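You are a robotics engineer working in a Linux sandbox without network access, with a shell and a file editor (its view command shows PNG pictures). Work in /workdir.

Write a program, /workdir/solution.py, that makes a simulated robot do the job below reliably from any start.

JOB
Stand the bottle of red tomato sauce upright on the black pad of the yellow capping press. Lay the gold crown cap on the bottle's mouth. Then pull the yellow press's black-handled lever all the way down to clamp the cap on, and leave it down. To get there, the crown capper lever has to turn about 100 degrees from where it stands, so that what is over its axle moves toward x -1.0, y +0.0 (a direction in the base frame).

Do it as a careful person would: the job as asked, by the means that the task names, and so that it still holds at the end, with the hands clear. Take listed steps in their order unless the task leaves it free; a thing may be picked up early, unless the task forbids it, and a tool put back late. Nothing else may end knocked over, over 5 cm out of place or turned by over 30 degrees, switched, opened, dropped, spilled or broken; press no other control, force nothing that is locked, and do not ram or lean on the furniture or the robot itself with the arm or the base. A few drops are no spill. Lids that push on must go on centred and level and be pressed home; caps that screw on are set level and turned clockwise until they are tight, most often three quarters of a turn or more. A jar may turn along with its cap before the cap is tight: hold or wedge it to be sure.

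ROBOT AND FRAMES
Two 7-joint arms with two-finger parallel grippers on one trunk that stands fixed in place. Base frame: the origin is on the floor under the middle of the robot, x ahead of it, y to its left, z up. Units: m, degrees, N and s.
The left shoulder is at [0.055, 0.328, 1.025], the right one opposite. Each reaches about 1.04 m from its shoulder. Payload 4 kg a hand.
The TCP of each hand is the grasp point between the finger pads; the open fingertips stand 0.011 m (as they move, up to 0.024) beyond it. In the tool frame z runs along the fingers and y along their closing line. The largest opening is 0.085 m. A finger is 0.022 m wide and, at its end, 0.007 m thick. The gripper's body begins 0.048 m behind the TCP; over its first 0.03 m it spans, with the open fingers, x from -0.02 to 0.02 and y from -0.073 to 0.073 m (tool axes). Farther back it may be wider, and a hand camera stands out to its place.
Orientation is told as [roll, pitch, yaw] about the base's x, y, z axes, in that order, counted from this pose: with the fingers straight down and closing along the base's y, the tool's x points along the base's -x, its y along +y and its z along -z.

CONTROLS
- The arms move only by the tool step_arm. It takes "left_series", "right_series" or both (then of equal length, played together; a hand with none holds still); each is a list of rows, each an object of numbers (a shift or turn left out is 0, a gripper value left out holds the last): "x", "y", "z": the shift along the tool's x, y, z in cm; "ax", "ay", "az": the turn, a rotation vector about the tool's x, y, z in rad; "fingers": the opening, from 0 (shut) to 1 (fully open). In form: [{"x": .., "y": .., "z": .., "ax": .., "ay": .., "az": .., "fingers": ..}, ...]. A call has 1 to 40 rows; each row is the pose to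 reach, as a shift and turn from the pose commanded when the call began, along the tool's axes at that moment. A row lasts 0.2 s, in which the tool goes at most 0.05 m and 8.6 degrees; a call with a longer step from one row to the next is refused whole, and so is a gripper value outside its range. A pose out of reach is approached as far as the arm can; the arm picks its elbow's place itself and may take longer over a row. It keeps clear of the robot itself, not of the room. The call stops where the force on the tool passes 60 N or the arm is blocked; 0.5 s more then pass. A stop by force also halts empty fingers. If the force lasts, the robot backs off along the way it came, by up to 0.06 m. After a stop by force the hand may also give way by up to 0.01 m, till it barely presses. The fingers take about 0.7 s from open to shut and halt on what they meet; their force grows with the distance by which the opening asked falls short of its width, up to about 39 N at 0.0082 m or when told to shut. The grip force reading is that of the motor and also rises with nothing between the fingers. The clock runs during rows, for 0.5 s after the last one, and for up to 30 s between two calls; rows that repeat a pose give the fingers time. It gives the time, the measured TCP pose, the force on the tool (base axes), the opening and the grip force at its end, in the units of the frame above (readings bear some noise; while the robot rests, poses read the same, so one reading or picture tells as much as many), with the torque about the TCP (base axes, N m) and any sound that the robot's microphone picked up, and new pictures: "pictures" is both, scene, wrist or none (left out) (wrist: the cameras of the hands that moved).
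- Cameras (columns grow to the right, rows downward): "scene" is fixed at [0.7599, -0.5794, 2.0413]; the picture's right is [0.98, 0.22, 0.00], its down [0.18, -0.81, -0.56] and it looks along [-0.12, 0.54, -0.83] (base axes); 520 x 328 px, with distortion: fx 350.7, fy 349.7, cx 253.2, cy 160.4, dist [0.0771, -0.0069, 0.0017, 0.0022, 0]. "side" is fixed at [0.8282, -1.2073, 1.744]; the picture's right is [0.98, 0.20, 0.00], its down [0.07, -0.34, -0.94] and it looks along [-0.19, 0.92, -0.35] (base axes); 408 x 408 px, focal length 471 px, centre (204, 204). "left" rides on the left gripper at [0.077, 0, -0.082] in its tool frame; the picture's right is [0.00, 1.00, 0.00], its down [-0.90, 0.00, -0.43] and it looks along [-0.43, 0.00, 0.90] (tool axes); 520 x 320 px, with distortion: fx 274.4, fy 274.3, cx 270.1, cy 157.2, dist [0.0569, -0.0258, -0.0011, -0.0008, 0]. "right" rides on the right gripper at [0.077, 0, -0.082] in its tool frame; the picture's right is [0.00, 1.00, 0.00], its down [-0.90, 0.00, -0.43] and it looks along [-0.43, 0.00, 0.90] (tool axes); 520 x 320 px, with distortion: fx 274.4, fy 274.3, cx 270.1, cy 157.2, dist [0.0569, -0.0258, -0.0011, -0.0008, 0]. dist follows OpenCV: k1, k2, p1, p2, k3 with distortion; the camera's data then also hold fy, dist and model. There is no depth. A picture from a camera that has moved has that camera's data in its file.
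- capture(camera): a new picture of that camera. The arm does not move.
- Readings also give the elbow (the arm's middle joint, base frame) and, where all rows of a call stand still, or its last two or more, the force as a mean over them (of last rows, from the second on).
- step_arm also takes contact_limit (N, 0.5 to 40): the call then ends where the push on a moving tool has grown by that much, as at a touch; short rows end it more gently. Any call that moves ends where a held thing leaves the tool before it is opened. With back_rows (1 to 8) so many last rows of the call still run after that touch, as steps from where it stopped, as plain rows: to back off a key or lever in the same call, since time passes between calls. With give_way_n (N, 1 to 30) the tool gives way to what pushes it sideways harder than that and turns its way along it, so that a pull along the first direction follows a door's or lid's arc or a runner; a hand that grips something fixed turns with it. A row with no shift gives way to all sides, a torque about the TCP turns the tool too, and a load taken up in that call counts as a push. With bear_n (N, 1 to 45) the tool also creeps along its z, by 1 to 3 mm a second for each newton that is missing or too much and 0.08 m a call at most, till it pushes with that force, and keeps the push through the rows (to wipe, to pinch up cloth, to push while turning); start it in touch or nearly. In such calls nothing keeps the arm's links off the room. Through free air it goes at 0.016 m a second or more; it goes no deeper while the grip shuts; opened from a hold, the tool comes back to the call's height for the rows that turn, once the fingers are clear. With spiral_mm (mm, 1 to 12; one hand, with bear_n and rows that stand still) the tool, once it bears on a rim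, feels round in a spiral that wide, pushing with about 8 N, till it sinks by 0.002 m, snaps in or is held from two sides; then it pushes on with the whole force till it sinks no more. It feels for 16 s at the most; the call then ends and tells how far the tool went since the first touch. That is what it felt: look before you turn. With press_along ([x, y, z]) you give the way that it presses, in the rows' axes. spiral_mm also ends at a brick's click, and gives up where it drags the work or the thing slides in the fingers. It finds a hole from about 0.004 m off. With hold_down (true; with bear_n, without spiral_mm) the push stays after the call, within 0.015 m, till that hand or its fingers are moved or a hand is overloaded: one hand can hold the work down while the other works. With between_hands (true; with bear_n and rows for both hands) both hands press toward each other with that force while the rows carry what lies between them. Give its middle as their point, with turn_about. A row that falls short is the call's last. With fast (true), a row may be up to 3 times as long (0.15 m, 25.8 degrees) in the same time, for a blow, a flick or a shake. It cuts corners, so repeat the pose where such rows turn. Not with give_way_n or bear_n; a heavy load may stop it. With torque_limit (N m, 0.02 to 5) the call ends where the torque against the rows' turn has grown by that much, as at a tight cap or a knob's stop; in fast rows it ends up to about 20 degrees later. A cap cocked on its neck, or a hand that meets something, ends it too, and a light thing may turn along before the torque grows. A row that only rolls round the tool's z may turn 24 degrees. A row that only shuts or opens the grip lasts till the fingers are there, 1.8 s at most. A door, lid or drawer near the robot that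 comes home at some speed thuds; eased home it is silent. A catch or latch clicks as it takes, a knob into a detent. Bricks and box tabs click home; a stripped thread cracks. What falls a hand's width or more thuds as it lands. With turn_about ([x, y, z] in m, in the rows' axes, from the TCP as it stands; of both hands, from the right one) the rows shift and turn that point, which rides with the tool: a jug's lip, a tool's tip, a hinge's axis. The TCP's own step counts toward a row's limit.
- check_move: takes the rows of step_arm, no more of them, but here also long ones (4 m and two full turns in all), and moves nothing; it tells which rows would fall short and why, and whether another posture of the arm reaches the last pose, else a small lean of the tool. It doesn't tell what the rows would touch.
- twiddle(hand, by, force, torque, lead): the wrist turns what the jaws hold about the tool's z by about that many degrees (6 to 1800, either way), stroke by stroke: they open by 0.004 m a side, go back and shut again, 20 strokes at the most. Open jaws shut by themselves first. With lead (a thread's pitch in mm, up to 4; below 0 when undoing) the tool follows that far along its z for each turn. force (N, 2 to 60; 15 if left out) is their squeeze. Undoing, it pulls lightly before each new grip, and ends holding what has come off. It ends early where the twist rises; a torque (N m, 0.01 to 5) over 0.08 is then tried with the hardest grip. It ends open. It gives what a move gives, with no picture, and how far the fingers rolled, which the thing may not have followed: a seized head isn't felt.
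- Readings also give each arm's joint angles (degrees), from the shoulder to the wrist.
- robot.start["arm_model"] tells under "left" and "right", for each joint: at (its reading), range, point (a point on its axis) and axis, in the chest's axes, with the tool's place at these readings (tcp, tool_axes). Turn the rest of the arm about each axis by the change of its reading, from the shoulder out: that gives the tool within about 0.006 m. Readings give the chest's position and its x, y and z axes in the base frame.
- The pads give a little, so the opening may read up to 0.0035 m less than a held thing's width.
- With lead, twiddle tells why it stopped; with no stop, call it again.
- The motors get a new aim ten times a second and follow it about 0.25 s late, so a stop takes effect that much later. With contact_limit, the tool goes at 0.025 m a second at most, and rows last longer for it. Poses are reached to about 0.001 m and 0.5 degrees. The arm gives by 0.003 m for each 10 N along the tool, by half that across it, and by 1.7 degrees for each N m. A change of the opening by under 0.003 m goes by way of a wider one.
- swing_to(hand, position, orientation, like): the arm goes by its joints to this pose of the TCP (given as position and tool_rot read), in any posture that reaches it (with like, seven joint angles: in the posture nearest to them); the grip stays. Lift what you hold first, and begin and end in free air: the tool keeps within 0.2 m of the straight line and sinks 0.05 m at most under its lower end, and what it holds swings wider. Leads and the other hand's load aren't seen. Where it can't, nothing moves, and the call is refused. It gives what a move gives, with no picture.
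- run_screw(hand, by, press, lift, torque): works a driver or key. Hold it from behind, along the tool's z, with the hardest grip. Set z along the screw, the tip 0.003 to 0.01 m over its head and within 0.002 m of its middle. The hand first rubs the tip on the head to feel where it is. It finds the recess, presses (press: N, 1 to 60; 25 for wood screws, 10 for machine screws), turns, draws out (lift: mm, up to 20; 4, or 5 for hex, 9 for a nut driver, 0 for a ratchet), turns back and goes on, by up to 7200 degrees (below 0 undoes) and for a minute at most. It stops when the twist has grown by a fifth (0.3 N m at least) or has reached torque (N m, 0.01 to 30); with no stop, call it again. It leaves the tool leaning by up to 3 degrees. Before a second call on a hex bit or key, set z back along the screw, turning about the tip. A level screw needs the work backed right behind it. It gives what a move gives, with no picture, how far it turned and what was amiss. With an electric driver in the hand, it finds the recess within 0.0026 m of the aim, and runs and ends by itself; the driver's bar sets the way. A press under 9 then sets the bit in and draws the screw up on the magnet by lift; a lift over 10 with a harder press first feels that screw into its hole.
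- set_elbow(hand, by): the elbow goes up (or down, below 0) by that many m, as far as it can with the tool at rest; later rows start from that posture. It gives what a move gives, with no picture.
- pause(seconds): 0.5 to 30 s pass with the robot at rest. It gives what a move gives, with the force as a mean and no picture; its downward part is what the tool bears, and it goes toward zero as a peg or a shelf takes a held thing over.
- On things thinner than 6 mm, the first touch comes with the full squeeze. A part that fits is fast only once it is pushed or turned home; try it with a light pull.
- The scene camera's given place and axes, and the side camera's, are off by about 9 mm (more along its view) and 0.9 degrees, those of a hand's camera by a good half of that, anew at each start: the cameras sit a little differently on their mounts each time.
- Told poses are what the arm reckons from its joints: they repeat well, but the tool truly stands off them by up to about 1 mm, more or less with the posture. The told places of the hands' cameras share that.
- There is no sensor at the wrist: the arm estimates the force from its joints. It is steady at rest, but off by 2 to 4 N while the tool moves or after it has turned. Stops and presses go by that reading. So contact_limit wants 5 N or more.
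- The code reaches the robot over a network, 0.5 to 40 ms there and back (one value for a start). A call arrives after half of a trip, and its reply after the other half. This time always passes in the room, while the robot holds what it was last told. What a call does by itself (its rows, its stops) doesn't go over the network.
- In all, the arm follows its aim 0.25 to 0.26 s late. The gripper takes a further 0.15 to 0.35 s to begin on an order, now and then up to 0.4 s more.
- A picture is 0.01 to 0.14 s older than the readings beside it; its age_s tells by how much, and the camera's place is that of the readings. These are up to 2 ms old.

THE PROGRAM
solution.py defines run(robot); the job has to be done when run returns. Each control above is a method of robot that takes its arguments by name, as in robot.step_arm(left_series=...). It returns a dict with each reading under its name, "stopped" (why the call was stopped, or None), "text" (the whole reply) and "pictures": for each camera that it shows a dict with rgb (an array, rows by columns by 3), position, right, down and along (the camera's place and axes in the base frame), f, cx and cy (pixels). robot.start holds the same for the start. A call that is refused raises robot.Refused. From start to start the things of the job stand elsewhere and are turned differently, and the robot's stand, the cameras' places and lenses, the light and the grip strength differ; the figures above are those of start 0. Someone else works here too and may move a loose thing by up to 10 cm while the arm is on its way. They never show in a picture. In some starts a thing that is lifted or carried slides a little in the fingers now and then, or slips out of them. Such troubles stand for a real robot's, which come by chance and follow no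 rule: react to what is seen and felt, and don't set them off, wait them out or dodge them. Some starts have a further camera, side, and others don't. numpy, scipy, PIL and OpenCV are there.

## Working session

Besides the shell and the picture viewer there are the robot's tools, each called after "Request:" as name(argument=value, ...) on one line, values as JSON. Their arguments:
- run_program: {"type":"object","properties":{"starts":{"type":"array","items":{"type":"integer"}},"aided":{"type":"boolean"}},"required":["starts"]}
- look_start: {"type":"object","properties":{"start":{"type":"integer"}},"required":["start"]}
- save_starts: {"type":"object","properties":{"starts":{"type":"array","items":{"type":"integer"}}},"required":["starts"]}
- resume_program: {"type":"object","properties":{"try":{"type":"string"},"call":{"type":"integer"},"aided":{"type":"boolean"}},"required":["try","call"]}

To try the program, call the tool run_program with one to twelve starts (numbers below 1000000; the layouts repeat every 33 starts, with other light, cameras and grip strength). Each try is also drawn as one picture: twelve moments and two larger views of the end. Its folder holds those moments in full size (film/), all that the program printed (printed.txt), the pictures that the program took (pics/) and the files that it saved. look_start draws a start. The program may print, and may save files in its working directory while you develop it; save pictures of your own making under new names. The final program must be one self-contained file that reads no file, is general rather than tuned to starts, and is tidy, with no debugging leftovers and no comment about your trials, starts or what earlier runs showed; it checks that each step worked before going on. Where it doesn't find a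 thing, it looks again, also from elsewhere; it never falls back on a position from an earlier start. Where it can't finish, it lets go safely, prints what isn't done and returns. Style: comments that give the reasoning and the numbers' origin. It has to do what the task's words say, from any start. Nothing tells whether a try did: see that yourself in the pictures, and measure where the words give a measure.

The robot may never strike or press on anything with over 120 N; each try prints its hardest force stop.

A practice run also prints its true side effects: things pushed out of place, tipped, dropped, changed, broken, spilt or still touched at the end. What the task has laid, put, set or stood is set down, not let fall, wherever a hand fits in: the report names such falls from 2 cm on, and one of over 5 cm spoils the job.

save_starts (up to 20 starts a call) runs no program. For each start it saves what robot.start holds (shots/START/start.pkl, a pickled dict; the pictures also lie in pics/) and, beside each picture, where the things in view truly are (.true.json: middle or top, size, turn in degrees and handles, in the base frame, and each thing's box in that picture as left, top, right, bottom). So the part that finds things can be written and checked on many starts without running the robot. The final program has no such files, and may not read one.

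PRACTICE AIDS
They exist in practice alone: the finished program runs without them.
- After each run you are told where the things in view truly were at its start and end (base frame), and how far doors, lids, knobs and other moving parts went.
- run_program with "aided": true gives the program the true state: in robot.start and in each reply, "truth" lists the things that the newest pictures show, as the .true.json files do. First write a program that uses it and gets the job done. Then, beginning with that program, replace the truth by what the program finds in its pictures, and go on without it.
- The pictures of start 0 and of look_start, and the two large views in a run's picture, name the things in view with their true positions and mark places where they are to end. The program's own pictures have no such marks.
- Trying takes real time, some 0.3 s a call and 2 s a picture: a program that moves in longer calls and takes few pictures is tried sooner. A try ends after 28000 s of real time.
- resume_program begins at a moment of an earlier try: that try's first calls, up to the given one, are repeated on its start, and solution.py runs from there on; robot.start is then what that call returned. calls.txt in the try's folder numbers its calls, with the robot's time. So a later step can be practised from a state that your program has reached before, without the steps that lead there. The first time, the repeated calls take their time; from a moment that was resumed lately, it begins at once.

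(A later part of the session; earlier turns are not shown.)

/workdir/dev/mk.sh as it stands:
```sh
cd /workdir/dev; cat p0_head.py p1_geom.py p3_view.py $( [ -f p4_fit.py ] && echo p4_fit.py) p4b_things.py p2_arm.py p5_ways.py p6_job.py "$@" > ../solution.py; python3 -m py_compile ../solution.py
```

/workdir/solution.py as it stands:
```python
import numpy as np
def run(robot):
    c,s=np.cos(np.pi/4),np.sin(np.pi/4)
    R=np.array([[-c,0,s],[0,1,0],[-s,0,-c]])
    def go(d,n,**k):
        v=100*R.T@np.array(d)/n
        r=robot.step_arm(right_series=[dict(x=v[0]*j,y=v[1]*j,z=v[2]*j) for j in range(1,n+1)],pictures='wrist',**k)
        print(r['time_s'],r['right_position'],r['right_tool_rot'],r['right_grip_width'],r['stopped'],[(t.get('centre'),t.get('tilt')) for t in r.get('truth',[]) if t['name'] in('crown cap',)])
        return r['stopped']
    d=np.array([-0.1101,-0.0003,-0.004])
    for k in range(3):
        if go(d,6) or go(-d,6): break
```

Request:
resume_program(try="038_start1021", call=140, aided=true)

```text
start 1021: the program ran to its end; ended at 243 s after 4 calls; force stops 0; side effects: chapa17 on the floor; chapa17 was dropped, not set down; picture: runs/044_start1021/film.png
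truly, at the start (base frame, m): sauce bottle middle [0.548, -0.148, 0.97], turned 28.0 degrees; capper bottle stand top [0.81, -0.089, 0.87], turned -135.0 degrees; crown cap middle [0.849, 0.0, 0.863], turned 127.0 degrees; first sauce bottle mouth top [0.548, -0.148, 1.08], turned 28.0 degrees; crown capper lever middle [0.817, -0.158, 1.407], turned to 0.0 degrees (shut 0.0, open 105.0); brass weight middle [0.45, -0.379, 0.891], turned -135.0 degrees; brass weight middle [0.4, -0.429, 0.883], turned -135.0 degrees; brass weight middle [0.361, -0.467, 0.878], turned -135.0 degrees; brass weight middle [0.33, -0.499, 0.874], turned -135.0 degrees; brass weight middle [0.301, -0.528, 0.871], turned -135.0 degrees; left balance pan middle [0.581, -0.602, 0.966], slid to 0.0 (shut 0.0, open 0.02); bottling bench label drawer middle [0.369, -0.496, 0.752], slid to 0.0 (shut 0.0, open 0.234); balance beam middle [0.493, -0.691, 0.934], turned to 0.0 degrees (shut 0.0, open 8.0); soap block middle [0.188, -0.626, 0.879], turned -55.0 degrees
truly, at the end (base frame, m): sauce bottle middle [0.811, -0.088, 0.98], turned 26.0 degrees; capper bottle stand top [0.81, -0.089, 0.87], turned -135.0 degrees; first sauce bottle mouth top [0.811, -0.088, 1.09], turned 26.0 degrees; crown capper lever middle [0.817, -0.158, 1.407], turned to 0.0 degrees (shut 0.0, open 105.0); crown capper ram middle [0.81, -0.089, 1.243], slid to 0.0 (shut 0.0, open 0.088); bottling bench cap drawer middle [0.68, -0.185, 0.752], slid to 0.0 (shut 0.0, open 0.234); cork middle [0.95, -0.264, 0.88], turned -75.0 degrees; cork middle [0.975, -0.297, 0.88], turned -37.0 degrees; cork middle [1.042, -0.183, 0.88], turned 24.0 degrees; cork middle [1.029, -0.234, 0.88], turned -158.0 degrees; bottle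 corker ram middle [0.994, 0.095, 1.398], slid to 0.0 (shut 0.0, open 0.1); brass weight middle [0.45, -0.379, 0.891], turned -135.0 degrees
truly, parts that move: crown capper lever turns from 0 (shut) to 105 (open) degrees: 0 at the start, 0 to 0 on the way, 0 at the end; left balance pan slides from 0 (shut) to 20 (open) mm: 0 at the start, 0 to 0 on the way, 0 at the end; bottling bench label drawer slides from 0 (shut) to 234 (open) mm: 0 at the start, 0 to 0 on the way, 0 at the end; balance beam turns from 0 (shut) to 8 (open) degrees: 0 at the start, 0 to 0 on the way, 0 at the end; crown capper ram slides from 0 (shut) to 88 (open) mm: 0 at the start, 0 to 0 on the way, 0 at the end; bottling bench cap drawer slides from 0 (shut) to 234 (open) mm: 0 at the start, 0 to 0 on the way, 0 at the end; bottle corker ram slides from 0 (shut) to 100 (open) mm: 0 at the start, 0 to 0 on the way, 0 at the end
237.6 [0.5826, -0.089, 1.122] [0.0, -45.1, -0.3] 0.032 None [([0.592, -0.089, 1.1], 0)]
239.3 [0.6925, -0.089, 1.1263] [0.0, -45.0, -0.2] 0.032 None [([0.701, -0.089, 1.104], 0)]
241.1 [0.582, -0.0887, 1.1224] [0.0, -45.1, -0.3] 0.032 None [([0.591, -0.089, 1.101], 0)]
243.1 [0.6912, -0.0881, 1.1257] [-0.1, -44.9, -0.3] 0.0 stopped in row 6 (right hand): the held thing left the tool; the commanded pose is now the measured one []
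```

```bash
cd /workdir/dev; sh mk.sh; cmp ../solution.py old/clean_v10.py && echo same; wc -l ../solution.py p*.py
```

```text
same
  1888 ../solution.py
    16 p0_head.py
   297 p1_geom.py
   274 p2_arm.py
   150 p3_view.py
   119 p4_fit.py
   207 p4b_things.py
   226 p5_ways.py
   599 p6_job.py
  3776 total
```

```bash
cd /workdir/dev; cat p6_job.py
```

```text
# ------------------------------------------------------------------ the job
class Job:
    def __init__(self, robot):
        self.robot = robot
        self.arms = [Arm(robot, name, self) for name in ("left", "right")]
        self.arms[0].other, self.arms[1].other = self.arms[::-1]
        self.working = None       # the one arm that is away from its resting posture
        self.bench = None
        self.doubt = 0.05         # how far off the bench may be: so much by a fixed camera
        self.apparent = {}        # the bench as each fixed camera sees it
        self.press_views = []     # pictures of the bench from the hands' calibration
        self.wine = wine_blocks(WINE_CORNER)
        self.bottle = None        # middle of its foot in the bench frame, while that is known
        self.cap = None           # the same for the cap
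        self.flipped = False      # whether the cap lies upside down
        self.lost_at = None       # where the thing that is missing was last
        self.lever = 0.0          # degrees pulled
        self.done = 0             # how many of the three steps
        self.random = np.random.default_rng(0)

    # ---- getting an arm to the work
    def room(self, bottle=True, lever=True):
        blocks = BASE_PLATES + BOLTS + FURNITURE + self.wine + lever * lever_blocks(self.lever)
        blocks = grown(blocks, self.doubt)
        if bottle:
            blocks += ANY_BOTTLE if self.bottle is None else bottle_blocks(self.bottle)
        return blocks

    def rank(self, ways, blocks, opening, arms, gap):
        """(score, arm, way's index, first posture), best first, for the ways on which
        the hand stays `gap` clear of the blocks and which an arm can follow."""
        ranking, gaps = [], {}
        for arm in arms:
            bonus = {}
            for i, (liking, stations) in enumerate(ways):
                if arm.reaches(stations):
                    if i not in gaps:
                        gaps[i] = arm.hand_gap(stations, blocks, opening)
                    if gaps[i] > gap:
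                        bonus[i] = (liking + 50 * min(gaps[i] - gap - 0.012, 0)
                                    - 12 * (self.done == 0) * arm.strain(stations))
            order = sorted(bonus, key=bonus.get, reverse=True)
            found = []
            for first in range(0, len(order), 60):
                batch = order[first:first + 60]
                legs = [list(zip(ways[i][1], ways[i][1][1:])) for i in batch]
                counts = np.max([[steps_between(a, b, 0.06, 12.0) for a, b in leg] for leg in legs], 0)
                tracks = [ways[i][1][:1] + [pose for (a, b), count in zip(leg, counts)
                                            for pose in between(a, b, count)]
                          for i, leg in zip(batch, legs)]
                chosen = arm.choose(tracks, BENCH_TOP + blocks, [bonus[i] for i in batch], 14)
                found += [(score + 0.4 * (arm is self.working), arm, batch[k], q) for score, k, q in chosen]
                if len(found) >= 40:
                    break
            ranking += found
        return sorted(ranking, key=lambda entry: -entry[0])

    def swing(self, arm, posture):
        """Through open air, if possible wide of the bottle, which may have been moved."""
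        if self.working not in (None, arm) and not self.park():
            return False
        self.working = arm
        if self.bottle is None:
            self.rise(arm)
            return arm.swing(posture, BENCH_TOP + self.room(bottle=False), ANY_BOTTLE)
        return any(arm.swing(posture, BENCH_TOP + self.room(), bottle_blocks(self.bottle, spare))
                   for spare in ((0.0,) if self.done else (0.1, 0.0)))

    def rise(self, arm):
        """With the bottle out of sight, a low hand first goes back the way it points, and up."""
        p, R = arm.aim
        if arm.hand_clearance(p, R, ANY_BOTTLE, arm.opening) > 0:
            return
        blocks = self.room(bottle=False)
        for back in (0.1, 0.03, 0.2):
            behind = p - back * level(heading(R[:, 2]))
            stations = [arm.aim, (behind, R), (np.r_[behind[:2], BENCH_Z + 0.34], R)]
            if (arm.hand_gap(stations, blocks, arm.opening) > 0
                    and arm.follow(arm.q[None], [through(stations, 0.05, 10)], blocks)[1][0] > 0):
                arm.go(*stations[1:])
                return

    def park(self):
        if self.working and self.swing(self.working, self.working.home):
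            self.working = None
        return self.working is None

    def begin(self, ways, blocks, opening, arms, gap):
        """Bring an arm to the first station of the best way: (arm, way's index), or None."""
        ranking = self.rank(ways, blocks, opening, arms, gap)
        for _, arm, index, posture in ranking[:1] + ranking[1::max(1, len(ranking) // 6)]:
            if opening < arm.opening - 0.002:       # the station is clear only for a hand so narrow
                arm.grip(opening)
            if self.swing(arm, posture) and arm.go(ways[index][1][0], opening=opening):
                return arm, index
        return None

    def begin_work(self, ways_for, blocks, opening, gap):
        """As begin, with the arm's camera calibrated first.  `ways_for` lists the ways on a
        given bench.  Gives (arm, way's index, its stations), or None."""
        ranking = self.rank(ways_for(self.bench), blocks, opening, self.arms, gap)
        for arm in dict.fromkeys(entry[1] for entry in ranking):
            if self.calibrate(arm):
                self.bench = arm.bench
                ways = ways_for(self.bench)
                begun = self.begin(ways, blocks, opening, [arm], gap)
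                if begun:
                    return arm, begun[1], ways[begun[1]][1]
        return None

    # ---- the press
    def find_press(self):
        """A fixed camera tells roughly where the press is; a hand's camera then measures it."""
        pictures = self.robot.start["pictures"]
        seen = {name: spot_press(View(pictures[name])) for name in ("scene", "side") if name in pictures}
        self.apparent = {name: Bench(*pose) for name, (match, pose) in seen.items() if match > PRESS_SURE}
        sightings, spare_arms = list(seen.values()), list(self.arms)
        while not any(match > PRESS_SURE for match, _ in sightings):
            if not spare_arms:
                raise GiveUp("the yellow press is not to be seen")
            sightings += [spot_press(view) for view in self.look_around(spare_arms.pop())]
        self.bench = Bench(*max(sightings, key=lambda sighting: sighting[0])[1])
        arms = sorted(self.arms, key=lambda arm: np.linalg.norm(arm.shoulder - self.bench.origin))
        if not any(self.calibrate(arm) for arm in arms):
            raise GiveUp("no hand gets a good look at the press")

    @staticmethod
    def look_around(arm):
        """Pictures ahead and to either side from over the hand's resting place, which is
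        all the room that is known to be free."""
        home, views = arm.aim, []
        for azimuth in (-60, 0, 60):
            arm.go((home[0] + 0.08 * UP, leaning(azimuth, 15)), contact_limit=15)
            views.append(arm.look())
        arm.go(home)
        return views

    def calibrate(self, arm):
        """Look at the press in four well different orientations of the hand, which gives
        both the bench and the way that this hand's camera sits on its mount.  The arm's own
        error of some 0.3 degrees counts with the distance, so the hand looks once more from
        near when the bottle is found and it may go low."""
        near = self.bottle is not None and self.done < 2
        if arm.exact or (arm.bench and not near):
            return True
        target = np.array([0.0, 0.08, 0.03])       # between the pads of press and corker
        blocks = self.room() + (bottle_blocks(self.bottle, 0.03) if near and not self.done else [])
        used, wanted = [], len(arm.sightings) + 4
        for _ in range(7):
            if self.press_views:
                ways = view_ways(self.bench, target, range(-60, 61, 20), (32, 45, 58),
                                 (0.25, 0.31, 0.38, 0.46) if near else (0.44, 0.52), (0, 90, 180, 270))
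            else:
                ways = view_ways(self.bench, target, range(-45, 61, 15), (38, 48), (0.56, 0.62))
            ways = [(min([angle_between(R, S) for S in used] + [80]) / 50
                     - 3 * np.linalg.norm(p - self.bench.origin), [(p, R)]) for _, [(p, R)] in ways]
            if not self.begin(ways, blocks, MAX_OPENING, [arm], 0.03):
                break
            used.append(arm.pose[1])
            view = arm.look()
            match, pose = polish_press(view, self.bench.pose_xy)
            if match < 0.7 and not self.press_views:
                match, pose = spot_press(view)
            edges = press_edges(view, Bench(*pose))
            if edges is None:
                continue
            arm.sightings.append((view, edges))
            self.press_views.append(view)
            if self.doubt:
                self.bench = fit_press(arm.sightings, Bench(*pose))[0]
                self.doubt = 0.012 if len(self.press_views) < 2 else 0.0
                blocks = self.room()
            if len(arm.sightings) == wanted:
                break
        if len(arm.sightings) < 2:
            return False
        fingers = finger_edges([view for view, _ in arm.sightings], fit_press(arm.sightings, self.bench)[1])
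        arm.bench, arm.mount, arm.offsets = fit_press(arm.sightings, self.bench, fingers)
        self.bench, arm.exact = arm.bench, near
        self.wine = wine_blocks(spot_wine(self.press_views, self.bench))
        return True

    # ---- finding the loose things
    def search(self, name, spots, see, height, distance):
        """Look from near at one likely place after the other: where the thing was last, where
        the pictures at hand seem to show it, then all along the bench; then all once more, from
        other sides.  `spots` lists (match, place) in a picture, `see` says if a look found it."""
        last = [] if self.lost_at is None else [self.lost_at]
        for _ in range(2):
            views = [(View(self.robot.capture(camera=camera)["pictures"][camera]), bench)
                     for camera, bench in self.apparent.items()]
            if not last:
                views += [(view, self.bench) for view in self.press_views[:4]]
            leads = [lead for view, bench in views for lead in spots(view, bench) if lead[0] > 0.3]
            votes = [sum(match ** 2 for match, other in leads if np.linalg.norm(other - place) < 0.02)
                     for _, place in leads]
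            targets = last + [leads[i][1] for i in np.argsort(votes)[::-1][:10]]
            targets += list(lattice((-0.08, 0.18), (0.13, -0.17, 0.4, -0.45), 0.0))
            targets.append(np.array([-0.1, -0.7, 0.0]))       # before the scales
            looked = []
            for target in targets:
                if all(np.linalg.norm(target - old) > 0.05 for old in looked):
                    looked.append(target)
                    view = self.look_at(target + height * UP, distance)
                    if view and see(view, target):
                        self.lost_at = None
                        return
            self.park()
        raise GiveUp(f"the {name} is not to be found on the bench")

    def look_at(self, target, distance, slants=(25, 40, 55, 70)):
        """A hand's picture of that place with nothing in between, from a side drawn by lot."""
        blocks = BASE_PLATES + FURNITURE + self.wine
        blocks += bottle_blocks(self.bottle - 0.004 * UP) if self.done else []
        sights = [(azimuth, slant, far, roll) for azimuth in range(-90, 91, 15) for slant in slants
                  for far in (distance, 1.25 * distance) for roll in (0, 180)
                  if in_sight(target - far * leaning(azimuth, slant)[:, 2], target[None], blocks)[0]]
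        likings = [0.5 * self.random.random() - abs(slant - 45) / 60 - 2 * far - roll / 900
                   for _, slant, far, roll in sights]
        begun = self.begin_work(lambda bench: [(liking, [bench.pose(*viewing(target, *sight))])
                                               for liking, sight in zip(likings, sights)],
                                self.room(), MAX_OPENING, 0.02)
        return begun and begun[0].look()

    def search_bottle(self):
        def see(view, _):
            match, foot = spot_bottle(view, self.bench)
            self.bottle = foot if match > BOTTLE_SURE else None
            return self.bottle is not None

        self.search("bottle", lambda view, bench: [spot_bottle(view, bench)], see, 0.08, 0.45)

    def measure_bottle(self, view, near):
        self.bottle = find_bottle(view, self.bench, near)
        self.lost_at = near if self.bottle is None else None
        return self.bottle

    def cap_spots(self, view, bench):
        return cap_spots(view, bench, FURNITURE + bottle_blocks(self.bottle))

    def search_cap(self):
        if self.lost_at is not None and np.linalg.norm((self.lost_at - self.bottle)[:2]) < BOTTLE_R:
            self.lost_at = self.mouth()
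        self.search("cap", self.cap_spots, lambda view, near: self.measure_cap(view, near) is not None,
                    CAP_H, 0.24)

    def measure_cap(self, view, near):
        """Find the cap in a view from near: about there, or wherever else it lies."""
        def best_of(places):
            fits = [(*fit_cap(view, self.bench, place, flipped), flipped)
                    for place in places for flipped in (False, True)]
            # A disc is the easier fit: from above, an upright cap can favour it by 0.17.
            fits = [(match - 0.21 * flipped, place, flipped) for match, place, flipped in fits
                    if np.linalg.norm(place - eye) < 0.36 and block_distance(place[None], BOLTS)[0] > 0.009]
            return max(fits, key=lambda fit: fit[0], default=(0.0, None, False))

        eye = self.bench.to_bench(view.position)
        match, place, flipped = best_of([near])
        if match < CAP_SURE:
            # Seen at under 20 degrees, a corner of the yellow plate passes for a cap.
            match, place, flipped = best_of([place for _, place in self.cap_spots(view, self.bench)
                                             if unit(eye - place)[2] > np.sin(np.radians(20))])
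        if match < CAP_SURE:
            self.cap, self.lost_at = None, near
        else:
            # What the cap lies on gives its height better than the picture does.
            self.cap = standing(place) if place[2] < 0.1 else np.r_[place[:2], self.mouth()[2]]
            self.flipped, self.lost_at = flipped, None
        return self.cap

    def approach(self, arm, stations, place, measure, blocks):
        """Close in on a thing from the first station to the last, and measure it anew at each
        before that, for it may be moved meanwhile.  Gives how far it is from `place` (base
< truncated lines 276-292 >
...le.  The press clamps one that is up to
        0.005 m off, so later tries settle for less than the first."""
        measured = False
        for attempt in range(8):
            if self.bottle is None:
                self.search_bottle()
            elif measured and np.linalg.norm(self.bottle - ON_PAD) < 0.0022 + 0.0003 * attempt:
                return
            place, blocks = self.bottle, self.room(bottle=False)
            begun = self.begin_work(lambda bench: bottle_ways(bench, place), blocks, MAX_OPENING, 0.004)
            if begun:
                arm, _, stations = begun
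                shift = self.approach(arm, stations[:3], place, self.measure_bottle, blocks)
                if shift is not None:
                    self.carry_bottle(arm, stations, shift)
            else:
                # In a tight place the way may hang on millimetres, which only a low view gives.
                view = not measured and self.look_at(place + 0.08 * UP, 0.27, slants=(76, 88))
                if not view:
                    raise GiveUp("no arm finds a clear way to the bottle")
                self.measure_bottle(view, place)
            measured = True
        raise GiveUp("the bottle won't stand on the middle of the pad")

    def carry_bottle(self, arm, stations, shift):
        """Grip the bottle, bring it over the pad and set it down; or set it down on the way
        if it can't be kept in the hand.  Then step back and measure where it stands."""
        lifted, gate, raised, over, down, _ = stations[3:]
        unloaded = arm.rest_force()[2]
        arm.grip(0.0)
        slid = 0.0
        arrived = self.holds_bottle(arm)
        # The way is made in short legs.  The full bottle weighs about 7 N; if the hand doesn't
        # bear that after one, the bottle has slid down in the fingers: lift it anew from there.
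        for p, R in through([(lifted[0] + shift - 0.001 * UP, lifted[1]), gate, raised, over], 0.03, 12.0):
            if not arrived:
                break
            arrived = arm.go((p + slid * UP, R), step=0.012, degrees=4.0) and self.holds_bottle(arm)
            if arrived and unloaded - arm.rest_force()[2] < 2.5:
                self.set_down(arm, p[2] - down[0][2] + slid + PAD_TOP + 0.005)
                ground = self.under(arm.pose, BOTTLE_GRIP)[2]
                slid = max(arm.pose[0][2] - (down[0][2] - PAD_TOP + ground), 0.0)
                arrived = (self.holds_bottle(arm) and slid < 0.05
                           and arm.go((p + slid * UP, R), step=0.012))
        if self.holds_bottle(arm):
            self.set_down(arm, arm.pose[0][2] - down[0][2] + (0.004 if arrived else 0.015))
        arm.grip(MAX_OPENING)
        foot = self.under(arm.pose, BOTTLE_GRIP)
        arm.go((arm.aim[0] - 0.12 * level(heading(arm.aim[1][:, 2])) + 0.02 * UP, arm.aim[1]), step=0.02)
        self.measure_bottle(arm.look(), foot)

    def under(self, pose, tool_point):
        """The place on the bench or a base plate under that point of the tool."""
        return standing(self.bench.to_bench(pose[0] + pose[1] @ tool_point))

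    @staticmethod
    def holds_bottle(arm):
        return 0.052 < arm.width < 0.067

    @staticmethod
    def set_down(arm, most):
        """Lower what is held till it touches.  The force reading wanders while the arm
        moves, so a touch counts only if a second try ends at the same height."""
        lowest, last = arm.aim[0][2] - most, None
        for _ in range(5):
            if arm.shift((lowest - arm.aim[0][2]) * UP, step=0.004, contact_limit=6):
                return
            if last is not None and last - arm.pose[0][2] < 0.0015:
                return
            last = arm.pose[0][2]

    # ---- step 2: the cap
    def mouth(self):
        """Where the cap belongs.  The bottle was put on the pad's middle about as exactly as
        it was measured there, so the best guess lies halfway; that also suits the bell."""
        return (self.bottle + ON_PAD) / 2 + BOTTLE_H * UP

    def cap_room(self):
        """The cap may touch the mouth, so the bottle counts a little lower than it is."""
        return self.room(bottle=False) + bottle_blocks(self.bottle - 0.008 * UP)

    def cap_is_on(self, within):
        return self.cap is not None and not self.flipped and np.linalg.norm(self.cap - self.mouth()) < within

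    def lay_cap(self):
        """Till the cap is seen on the mouth (True), or the bottle is no longer on the pad."""
        barred = 0
        for attempt in range(12):
            if self.bottle is None:
                return False
            if self.cap is None:
                self.search_cap()
            # The bell centres a cap from 0.005 m off and jams on one 0.008 m off.
            if self.cap_is_on(min(0.0036 + 0.0004 * attempt, 0.006)):
                return True
            if self.cap[2] > PAD_TOP:
                self.right_cap()
            elif not (self.fetch_cap() or self.slide_cap()):
                self.cap, barred = None, barred + 1       # it may have been mistaken
                if barred == 3:
                    raise GiveUp("no arm finds a clear way for the cap")
        raise GiveUp("the cap won't lie on the middle of the bottle's mouth")

    def fetch_cap(self):
        """Take the cap and put it on, or turn it if it lies upside down.  False if there is no way."""
        place, mouth, blocks, turning = self.cap, self.mouth(), self.cap_room(), self.flipped
        begun = self.begin_work(lambda bench: cap_turning_ways(bench, place) if turning
                                else cap_ways(bench, place, mouth), blocks, CAP_OPENING, 0.002)
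        if not begun:
            return False
        arm, _, stations = begun
        shift = self.approach(arm, stations[:3], place, self.watch_cap, blocks)
        if shift is None:
            return True
        if self.flipped != turning:
            arm.go(stations[1], stations[0])
            return True
        stations = [(p + shift, R) for p, R in stations[:4]] + stations[4:]
        arm.grip(0.0)
        if self.carry_cap(arm, stations[3:-2]):
            if turning:
                self.turn_cap_over(arm, *stations[-2:])
            else:
                self.raise_cap(arm, stations)
        return True

    def watch_cap(self, view, near):
        """As measure_cap, but a cap that is hidden behind a base plate stays as it was seen."""
        if shows_cap(self.bench.to_bench(view.position), near):
            return self.measure_cap(view, near)
        return near

    def carry_cap(self, arm, stations):
        """False, with the open hand lifted off, if the cap is missed or lost on the way."""
        if self.holds_cap(arm) and all(arm.go(pose, step=0.02, degrees=4.0) and self.holds_cap(arm)
                                       for pose in stations):
            return True
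        self.cap, self.lost_at = None, self.under(arm.pose, CAP_GRIP)
        if self.holds_cap(arm):
            self.set_down(arm, arm.pose[0][2] - BENCH_Z)
        arm.grip(CAP_OPENING)
        arm.shift(0.02 * UP)
        return False

    @staticmethod
    def holds_cap(arm):
        return 0.024 < arm.width < 0.036

    def raise_cap(self, arm, stations):
        """Rise beside the bottle and put the cap on.  Low looks on the way up show whether the
        bottle still stands where it was put; if not, the cap goes back to its place."""
        beside, risen, over = stations[-3:]
        for rise in (0.06, 0.09):
            if not self.carry_cap(arm, [(beside[0] + rise * UP, beside[1])]):
                return
            seen = find_bottle(arm.look(), self.bench, self.bottle)
            if seen is not None and np.linalg.norm(seen - self.bottle) < 0.005:
                if self.carry_cap(arm, [risen, over]):
                    self.put_cap_on(arm, over, risen)
                return
        if self.carry_cap(arm, stations[5:1:-1]):
            arm.grip(CAP_OPENING)
            arm.go(stations[1], stations[0])
        self.bottle, self.lost_at = None, self.bottle

    def put_cap_on(self, arm, over, away):
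        """Lower the cap onto the mouth, let go, back out just over it and look."""
        arm.shift(-0.0077 * UP, step=0.002)
        arm.grip(CAP_OPENING)
        # From 0.04 m farther off the cap shows clear of the fingers.  So flat a view errs by up
        # to 0.005 m along its line, so all but a plain result is looked at again from above.
        arm.go(over, (over[0] + 0.04 * unit(away[0] - over[0]), over[1]), step=0.008)
        self.measure_cap(arm.look(), self.mouth())
        arm.go(away, step=0.02)
        if not self.cap_is_on(0.003):
            self.cap, self.lost_at = None, self.mouth()

    def right_cap(self):
        """Lift a cap that lies off the mouth's middle and put it on anew."""
        place, mouth = self.cap, self.mouth()
        self.cap, self.lost_at = None, mouth
        begun = not self.flipped and self.begin_work(
            lambda bench: cap_righting_ways(bench, place, mouth), self.cap_room(), CAP_OPENING, 0.002)
        if begun:
            arm, _, (away, above, grip, over) = begun
            arm.go(above, grip, step=0.008)
            arm.grip(0.0)
            if self.carry_cap(arm, [above, over]):
                self.put_cap_on(arm, over, away)

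    def turn_cap_over(self, arm, lowered, away):
        if self.carry_cap(arm, [lowered]):
            arm.grip(CAP_OPENING)
            arm.go(away)
            self.cap, self.lost_at = None, self.under(lowered, CAP_GRIP)

    def slide_cap(self):
        """Slide the cap to where there is more room.  False if there is no way to do that."""
        def fits(pose):
            return any(arm.reaches([pose]) and arm.hand_gap([pose], blocks, 0.0) > 0.001 for arm in self.arms)

        place, blocks = self.cap, self.room() + BENCH_TOP
        begun = place[2] <= PAD_TOP and self.begin_work(
            lambda bench: cap_sliding_ways(bench, place, self.room(), fits), blocks, 0.0, 0.001)
        if not begun:
            return False
        arm, _, (look, on, end, away) = begun
        if self.approach(arm, [look, on], place, self.watch_cap, blocks) is None:
            return True
        # Under 8 N the rubber holds the cap better than the wood does.
        arm.play([arm.aim] * 5 + through([arm.aim, end], 0.006, 4.0), bear_n=8,
                 press_along=(-UP @ on[1]).tolist())
        arm.told_aim = arm.told_pose
        arm.go(away, opening=0.0)
        self.cap, self.lost_at = None, self.under(end, lowest_tip(end[1]))
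        return True

    # ---- step 3: the lever
    def pull_lever(self):
        """Bring the lever over by its handle, through the part of its way that takes no force."""
        choices = [(azimuth, tilts, side) for azimuth in (0, -60, -40, 40, 60, 80)
                   for tilts in ((80, 64), (90, 78), (100, 80), (90, 90), (110, 94)) for side in (1, -1)]
        for _ in range(4):
            begun = self.begin_work(
                lambda bench: [(0.3 * (choice[0] == 0), Pull(bench, *choice).stations(self.lever))
                               for choice in choices], self.room(lever=False), HANDLE_OPENING, 0.004)
            if not begun:
                raise GiveUp("no arm finds a clear way to the lever")
            arm, pull = begun[0], Pull(self.bench, *choices[begun[1]])
            held = arm.go(pull.pose(self.lever), step=0.02)
            # The handle twists between the pads as it comes over; a fresh grip halfway eases that.
            while held and self.lever < LEVER_PULLED:
                arm.grip(0.0)
                angles = np.linspace(self.lever, min(self.lever + 45, LEVER_PULLED), 19)
                held = abs(arm.width - 2 * HANDLE_R) < 0.008
                if held:
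                    arc = [pull.pose(angle) for angle in angles]
                    held = arm.play(arc[1:])
                    reached = arm.aim[0] if held else arm.pose[0]
                    self.lever = angles[np.argmin([np.linalg.norm(p - reached) for p, _ in arc])]
                arm.grip(0.045)
            arm.grip(HANDLE_OPENING)
            arm.go(pull.pose(self.lever, 0.08), step=0.02)
            if self.lever > LEVER_PULLED - 10:
                return
        raise GiveUp("the lever won't come over")

    def press_lever(self):
        """Press the lever down to its stop, which the hand feels."""
        choices = [(azimuth, tilt, roll) for azimuth in (0, -20, 20, -40, 40)
                   for tilt in (25, 40, 55) for roll in (0, 180)]
        for force in (32, 40):
            begun = self.begin_work(
                lambda bench: [(-abs(choice[0]) / 150, Push(bench, *choice).stations(self.lever))
                               for choice in choices], self.room(lever=False), 0.0, 0.004)
            if not begun:
                raise GiveUp("no arm finds a clear way to press the lever home")
            arm, push = begun[0], Push(self.bench, *choices[begun[1]])
            arm.grip(0.0)
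            arm.go(*[push.pose(angle) for angle in np.linspace(self.lever - 10, 95, 4)],
                   step=0.005, contact_limit=15)
            # The arm yields by up to 0.001 m a newton this way, so the aim runs on 0.06 m past
            # the stop.  It is one call, for the limit counts from the call's beginning.
            arm.play([push.pose(angle) for angle in np.linspace(push.angle(arm.aim), LEVER_DOWN + 14, 40)],
                     contact_limit=force)
            met, angle = arm.stopped, push.angle(arm.pose)
            if met:
                self.lever = min(angle, LEVER_DOWN)
            arm.go(*[push.pose(self.lever - back) for back in (7, 14)], step=0.015)
            if met and abs(angle - LEVER_DOWN) < 3:
                return
        raise GiveUp("the lever doesn't go all the way down")

    # ---- all of it
    def run(self):
        self.find_press()
        for _ in range(3):
            self.done = 0
            self.stand_bottle()
            self.done = 1
            if self.lay_cap():
                break
        else:
            raise GiveUp("the bottle doesn't stay on the pad")
        self.done = 2
        self.pull_lever()
        self.press_lever()
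        self.done = 3

    def let_go(self):
        """Set down whatever is still held, and take the arm out of the way."""
        arm = self.working
        if arm and arm.opening == 0 and arm.width > 0.01:
            if self.done < 2:
                self.set_down(arm, arm.pose[0][2] - BENCH_Z)
            arm.grip(MAX_OPENING)
            arm.shift(-0.08 * arm.aim[1][:, 2])
        self.park()


def run(robot):
    job = Job(robot)
    try:
        job.run()
    except Exception as trouble:       # whatever it is, the hand must still let go safely
        steps = ["stand the bottle on the pad", "lay the cap on its mouth", "pull the lever down"]
        print(f"Not done: {'; '.join(steps[job.done:])} ({trouble}).")
    job.let_go()
```

```bash
cd /workdir/dev; sed -n 270,296p p6_job.py; cat p5_ways.py
```

```text
            self.flipped, self.lost_at = flipped, None
        return self.cap

    def approach(self, arm, stations, place, measure, blocks):
        """Close in on a thing from the first station to the last, and measure it anew at each
        before that, for it may be moved meanwhile.  Gives how far it is from `place` (base
        axes); or None, after backing out, if the way doesn't suit where it is now."""
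        shift = np.zeros(3)
        for k in range(len(stations) - 1):
            seen = measure(arm.look(), place + shift @ self.bench.R)
            if seen is not None and np.linalg.norm(seen - place) < 0.012:
                new = self.bench.R @ (seen - place)
                ahead = [(p + new, R) for p, R in stations[k + 1:]]
                if arm.hand_gap(ahead, blocks, arm.opening) > 0 and arm.go(ahead[0], step=0.012):
                    shift = new
                    continue
            arm.go(*[(p + shift, R) for p, R in stations[k::-1]])
            return None
        return shift

    # ---- step 1: the bottle
    def stand_bottle(self):
        """Till the bottle is seen on the pad's middle.  The press clamps one that is up to
        0.005 m off, so later tries settle for less than the first."""
        measured = False
        for attempt in range(8):
            if self.bottle is None:


# ------------------------------------------------------------------ ways of the hand
# Each function lists the ways in which a step could be done, as (preference, stations):
# poses of the TCP that are joined by straight moves.  Places are in the bench frame.
ON_PAD = np.array([0.0, 0.0, PAD_TOP])
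BOTTLE_GRIP = np.array([0.0, 0.0, 0.005])    # tool frame: where the bottle's axis crosses the pads
BOTTLE_HOLD = 0.100       # height of that grip, just over the bottle's centre of mass
BOTTLE_CARRY = 0.025      # its foot over the bench, so that a slip is a short one
BOTTLE_STEP = 0.020       # more, to cross the base plate, whose bolts stand 0.016 high
CAP_GRIP = np.array([0.011, 0.0, fingertip(2 * CAP_R)])      # the pads' lowest corner
CAP_OPENING = 0.044
CAP_CARRY = 0.026
# Tilts and rolls for sliding the cap.  The camera must go on top for the flatter ones.
SLIDING_HOLDS = [(33, 0), (45, 0), (45, 90), (45, 270), (55, 135), (55, 225), (65, 150), (65, 210),
                 (42, 180), (58, 180), (66, 180)]
HANDLE_GRIP = np.array([0.0, 0.0, 0.006])
HANDLE_OPENING = 0.07
LEVER_PULLED = 85.0       # so far the lever runs free; the bell meets the cap some 12 degrees later


def view_ways(bench, target, azimuths, slants, distances, rolls=(0,)):
    return [(0.0, [bench.pose(*viewing(target, azimuth, slant, distance, roll))])
            for azimuth in azimuths for slant in slants for distance in distances for roll in rolls]


def shows_cap(eye, cap):
    """Whether a camera there sees a cap whole, from the foot of its near side up."""
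    foot = cap + CAP_R * unit((eye - cap) * (1, 1, 0)) + 0.003 * UP
    return in_sight(eye, foot[None], BASE_PLATES + BOLTS + FURNITURE)[0]


def lowest_tip(R):
    """The lowest corner of the shut fingertips (tool frame), or the middle of their lowest edge."""
    return np.r_[-np.sign(R[2, :2].round(3)) * (0.011, 0.007), fingertip(0.0)]


def gate_for(foot):
    """The spot beside the base plate from which the bottle is brought onto the pad: on
    the shortest way that passes the column and all else."""
    def off_plate(points):
        return block_distance(points * (1, 1, 0), BASE_PLATES[:1]) - BOTTLE_R

    if off_plate(foot[None])[0] < 0.016:
        return foot * (1, 1, 0)
    gates = lattice(np.arange(-0.14, 0.17, 0.005), np.arange(-0.13, 0.13, 0.005), 0.0)
    gates = gates[np.abs(off_plate(gates) - 0.016) < 0.003]
    share = np.linspace(0.1, 1, 12)[:, None, None]
    before = block_distance(foot + share * (gates - foot) + 0.005 * UP, FURNITURE + BASE_PLATES)
    after = block_distance(share * gates + 0.05 * UP, FURNITURE)
    clearance = np.minimum(before, after).min(0) - BOTTLE_R
    length = np.linalg.norm(gates - foot, axis=1) + np.linalg.norm(gates, axis=1)
    return gates[np.argmax(20 * np.minimum(clearance, 0.013) - length)]


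def bottle_ways(bench, foot):
    """Stations: far look, near look, grip, lifted, at the gate, raised there, over the
    pad, set down, away.  The fingers are nearly level and hold the body."""
    gate, hold = gate_for(foot), BOTTLE_HOLD * UP
    low = hold + BOTTLE_CARRY * UP
    high = low + (BOTTLE_STEP if foot[2] == 0 else 0.0) * UP
    ways = []
    for tilt in (62, 70, 77):       # steeper meets the palm; flatter, the camera meets the plate
        for take in range(-105, 106, 15):
            for put in range(-45, 61, 15):
                if abs(take - put) > (75 if foot[2] == 0 else 0):
                    continue
                R, S = leaning(take, tilt), leaning(put, tilt)
                share = np.linalg.norm(gate) / (np.linalg.norm(gate) + np.linalg.norm(gate - foot) + 1e-9)
                M = leaning(put + share * (take - put), tilt)
                for back, rise in ((0.16, 0.03), (0.12, 0.07)):
                    stations = [(foot + hold - back * level(take) + rise * UP, R),
                                (foot + hold - 0.08 * level(take) + 0.015 * UP, R),
                                (foot + hold, R), (foot * (1, 1, 0) + low, R), (gate + low, M),
                                (gate + high, M), (high, S), (ON_PAD + hold, S),
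                                (ON_PAD + hold - 0.12 * level(put) + 0.02 * UP, S)]
                    liking = -0.002 * (abs(take - put) + abs(put)) - 0.01 * abs(tilt - 70) - 5 * rise
                    ways.append((liking, [bench.pose(p, T, BOTTLE_GRIP) for p, T in stations]))
    return ways


def cap_taking(cap, take):
    """(preference, stations: far look, near look, grip, lifted) for the pads' lowest corner.
    Only at 45 degrees or flatter does the hand fit under the bell, and only so steep does
    its camera stay off the bench."""
    R = leaning(take, 45)
    points = [cap + 0.10 * UP - 0.04 * level(take), cap + 0.035 * UP, cap + 0.0003 * UP,
              np.r_[cap[:2], max(CAP_CARRY, cap[2] + 0.012)]]
    hidden = sum(not shows_cap(p + R @ (CAMERA_AT - CAP_GRIP), cap) for p in points[:2])
    return -0.4 * hidden, [(p, R) for p in points]


def cap_ways(bench, cap, mouth):
    """Stations: those of taking it, by way of, beside the bottle, risen, over the mouth.
    The cap travels low, so that a slip is a short one, and rises last."""
    ways = []
    for take in range(-100, 121, 10):
        seeing, taking = cap_taking(cap, take)
        lifted, R = taking[-1]
        for put in range(-45, 61, 15):
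            if abs(take - put) > 90:
                continue
            S = leaning(put, 45)
            beside = np.r_[mouth[:2], lifted[2]] - 0.11 * level(put)
            vias = [((lifted + beside) / 2, leaning((take + put) / 2, 45))]
            vias += [(lifted - back * level(take), R) for back in (0.1, 0.22)]
            for k, via in enumerate(vias):
                stations = taking + [via, (beside, S), (np.r_[beside[:2], mouth[2] + 0.012], S),
                                     (mouth + 0.008 * UP, S)]
                if via[0][0] > -0.17:       # not out over the bench's edge
                    # From 30 degrees aside, the gold cap shows clear of the yellow column.
                    liking = seeing - 0.002 * abs(take - put) - 0.01 * abs(abs(put) - 35) - 0.1 * k
                    ways.append((liking, [bench.pose(p, T, CAP_GRIP) for p, T in stations]))
    return ways


def cap_righting_ways(bench, cap, mouth):
    """Stations for a cap that lies on the mouth: away, over the cap, grip, over the mouth.
    Up there the hand can lie flatter, and so reaches farther under the bell."""
    ways = []
    for put in range(-45, 61, 15):
        points = [mouth + 0.012 * UP - 0.11 * level(put), cap + 0.008 * UP, cap + 0.0003 * UP,
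                  mouth + 0.008 * UP]
        ways += [(-0.01 * abs(abs(put) - 35), [bench.pose(p, leaning(put, tilt), CAP_GRIP) for p in points])
                 for tilt in (52, 60)]
    return ways


def cap_turning_ways(bench, cap):
    """Stations: those of taking it, risen, at the bench's front, rolled by halves, lowered,
    away.  Taken at 45 degrees and let go at 78 with the hand rolled over, a cap has turned
    by 123 degrees and tips the rest of the way.  So flat a hand needs the bench's edge."""
    ways = []
    for take in range(-100, 121, 20):
        seeing, taking = cap_taking(cap, take)
        risen = np.r_[cap[:2], 0.06]
        for y in (-0.3, -0.2, CORKER_Y / 2, 0.38):
            spot = np.array([-0.125, y, 0.06])
            for put in (-25, 0, 25):
                S, flat = leaning(put, 45), leaning(put, 78) @ turn_z(180)
                for side in (-1, 1):
                    stations = taking + [(risen, taking[-1][1]), (spot, S), (spot, S @ turn_z(90 * side)),
                                         (spot, S @ turn_z(180)), (spot * (1, 1, 0.4), flat), (spot, flat)]
                    liking = seeing - 0.002 * abs(take - put) - np.linalg.norm(spot - risen)
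                    ways.append((liking, [bench.pose(p, T, CAP_GRIP) for p, T in stations]))
    return ways


def cap_strokes(cap, blocks):
    """(gain, end) for the straight slides that shorten the cap's way round the blocks to the
    bench's front.  Close to a block, where no hand fits, that way counts up to threefold."""
    step = 0.005
    grid = bench_grid(step) * (1, 1, 0)
    room = block_distance(grid + 0.003 * UP, blocks) - CAP_R
    toll = step * (2 * ramp(room, 0.02, 0.0) + 20 * ramp(room, 0.0, -0.02))
    moves = step * np.hypot(*np.mgrid[-1:2, -1:2])
    far = np.where(grid[..., 0] < -0.12, 0.0, 9.0)
    for _ in range(150):
        far = np.minimum(far, ndimage.grey_erosion(far, structure=-moves) + toll)
    strokes = []
    for end in (cap + length * level(way) for way in range(0, 360, 10) for length in (0.03, 0.07)):
        cells = (np.linspace(cap, end, 8) - grid[0, 0]).T[:2] / step
        gaps, left = (ndimage.map_coordinates(layer, cells, order=1, mode="nearest") for layer in (room, far))
        if gaps.min() > min(gaps[0], 0.004) - 0.001 and end[0] > -0.15 and left[-1] < left[0]:
            strokes.append((left[0] - left[-1], end))
    return strokes


def cap_sliding_ways(bench, cap, blocks, fits):
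    """Stations: look, fingertips on the cap, at the stroke's end, away.  A short stroke with
    the shut fingers brings a cap out of a corner.  The hand is rolled to pass between things,
    and laid flat to reach far; `fits` tests one pose of it."""
    strokes = cap_strokes(cap, blocks)
    top = (CAP_H + 0.002) * UP
    ways = []
    for tilt, roll in SLIDING_HOLDS:
        for R in (leaning(azimuth, tilt) @ turn_z(roll) for azimuth in range(-90, 91, 4)):
            tip, look = lowest_tip(R), cap + top - 0.095 * R[:, 2]     # nearer, the fingers hide it
            if fits(bench.pose(cap + top, R, tip)):
                for gain, end in strokes:
                    lead = 0.003 * unit(end - cap)       # the fingertips creep ahead on the cap
                    points = [look, cap - lead + top, end + top, end + top + 0.02 * UP]
                    ways.append((10 * gain - 0.2 * (roll % 90 > 0), [bench.pose(p, R, tip) for p in points]))
    return ways


class Pull:
    """A way to hold the lever's handle through its swing.  The fingers point toward
    `azimuth`, their tilt goes from the first of `tilts` to the second, and they close
    square to the handle, which turns between the pads as it comes down."""

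    def __init__(self, bench, azimuth, tilts, side):
        self.bench, self.azimuth, self.tilts, self.side = bench, azimuth, tilts, side

    def pose(self, angle, back=0.0):
        along = lever_direction(angle)
        fingers = leaning(self.azimuth, np.interp(angle, (0, LEVER_PULLED), self.tilts))[:, 2]
        closing = unit(np.cross(along, fingers)) if self.azimuth else np.array([0.0, 1.0, 0.0])
        closing = self.side * closing
        R = np.array([np.cross(closing, fingers), closing, fingers]).T
        return self.bench.pose(LEVER_PIVOT + HANDLE_AT * along - back * fingers, R, HANDLE_GRIP)

    def stations(self, start):
        arc = [self.pose(angle) for angle in np.linspace(start, LEVER_PULLED, 8)]
        return [self.pose(start, 0.08)] + arc + [self.pose(LEVER_PULLED, 0.08)]


class Push:
    """A way to press the handle down from above with the shut fingertips.  Clamping takes
    about 24 N there, which is more than a grip holds for sure by friction."""

    def __init__(self, bench, azimuth, tilt, roll):
        self.bench, self.R = bench, leaning(azimuth, tilt) @ turn_z(roll)
        self.corner = lowest_tip(self.R)

    def pose(self, angle):
        top = LEVER_PIVOT + HANDLE_AT * lever_direction(angle) + HANDLE_R * lever_direction(angle - 90)
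        return self.bench.pose(top, self.R, self.corner)

    def stations(self, start):
        return [self.pose(angle) for angle in np.linspace(start - 14, LEVER_DOWN + 8, 7)]

    def angle(self, pose):
        """The lever's angle when the fingertips, at this pose of the hand, lie on the handle."""
        x, _, z = self.bench.to_bench(pose[0] + pose[1] @ self.corner) - LEVER_PIVOT
        return LEVER_LEAN + np.degrees(np.arctan2(-x, z) + np.arcsin(HANDLE_R / np.hypot(x, z)))
```

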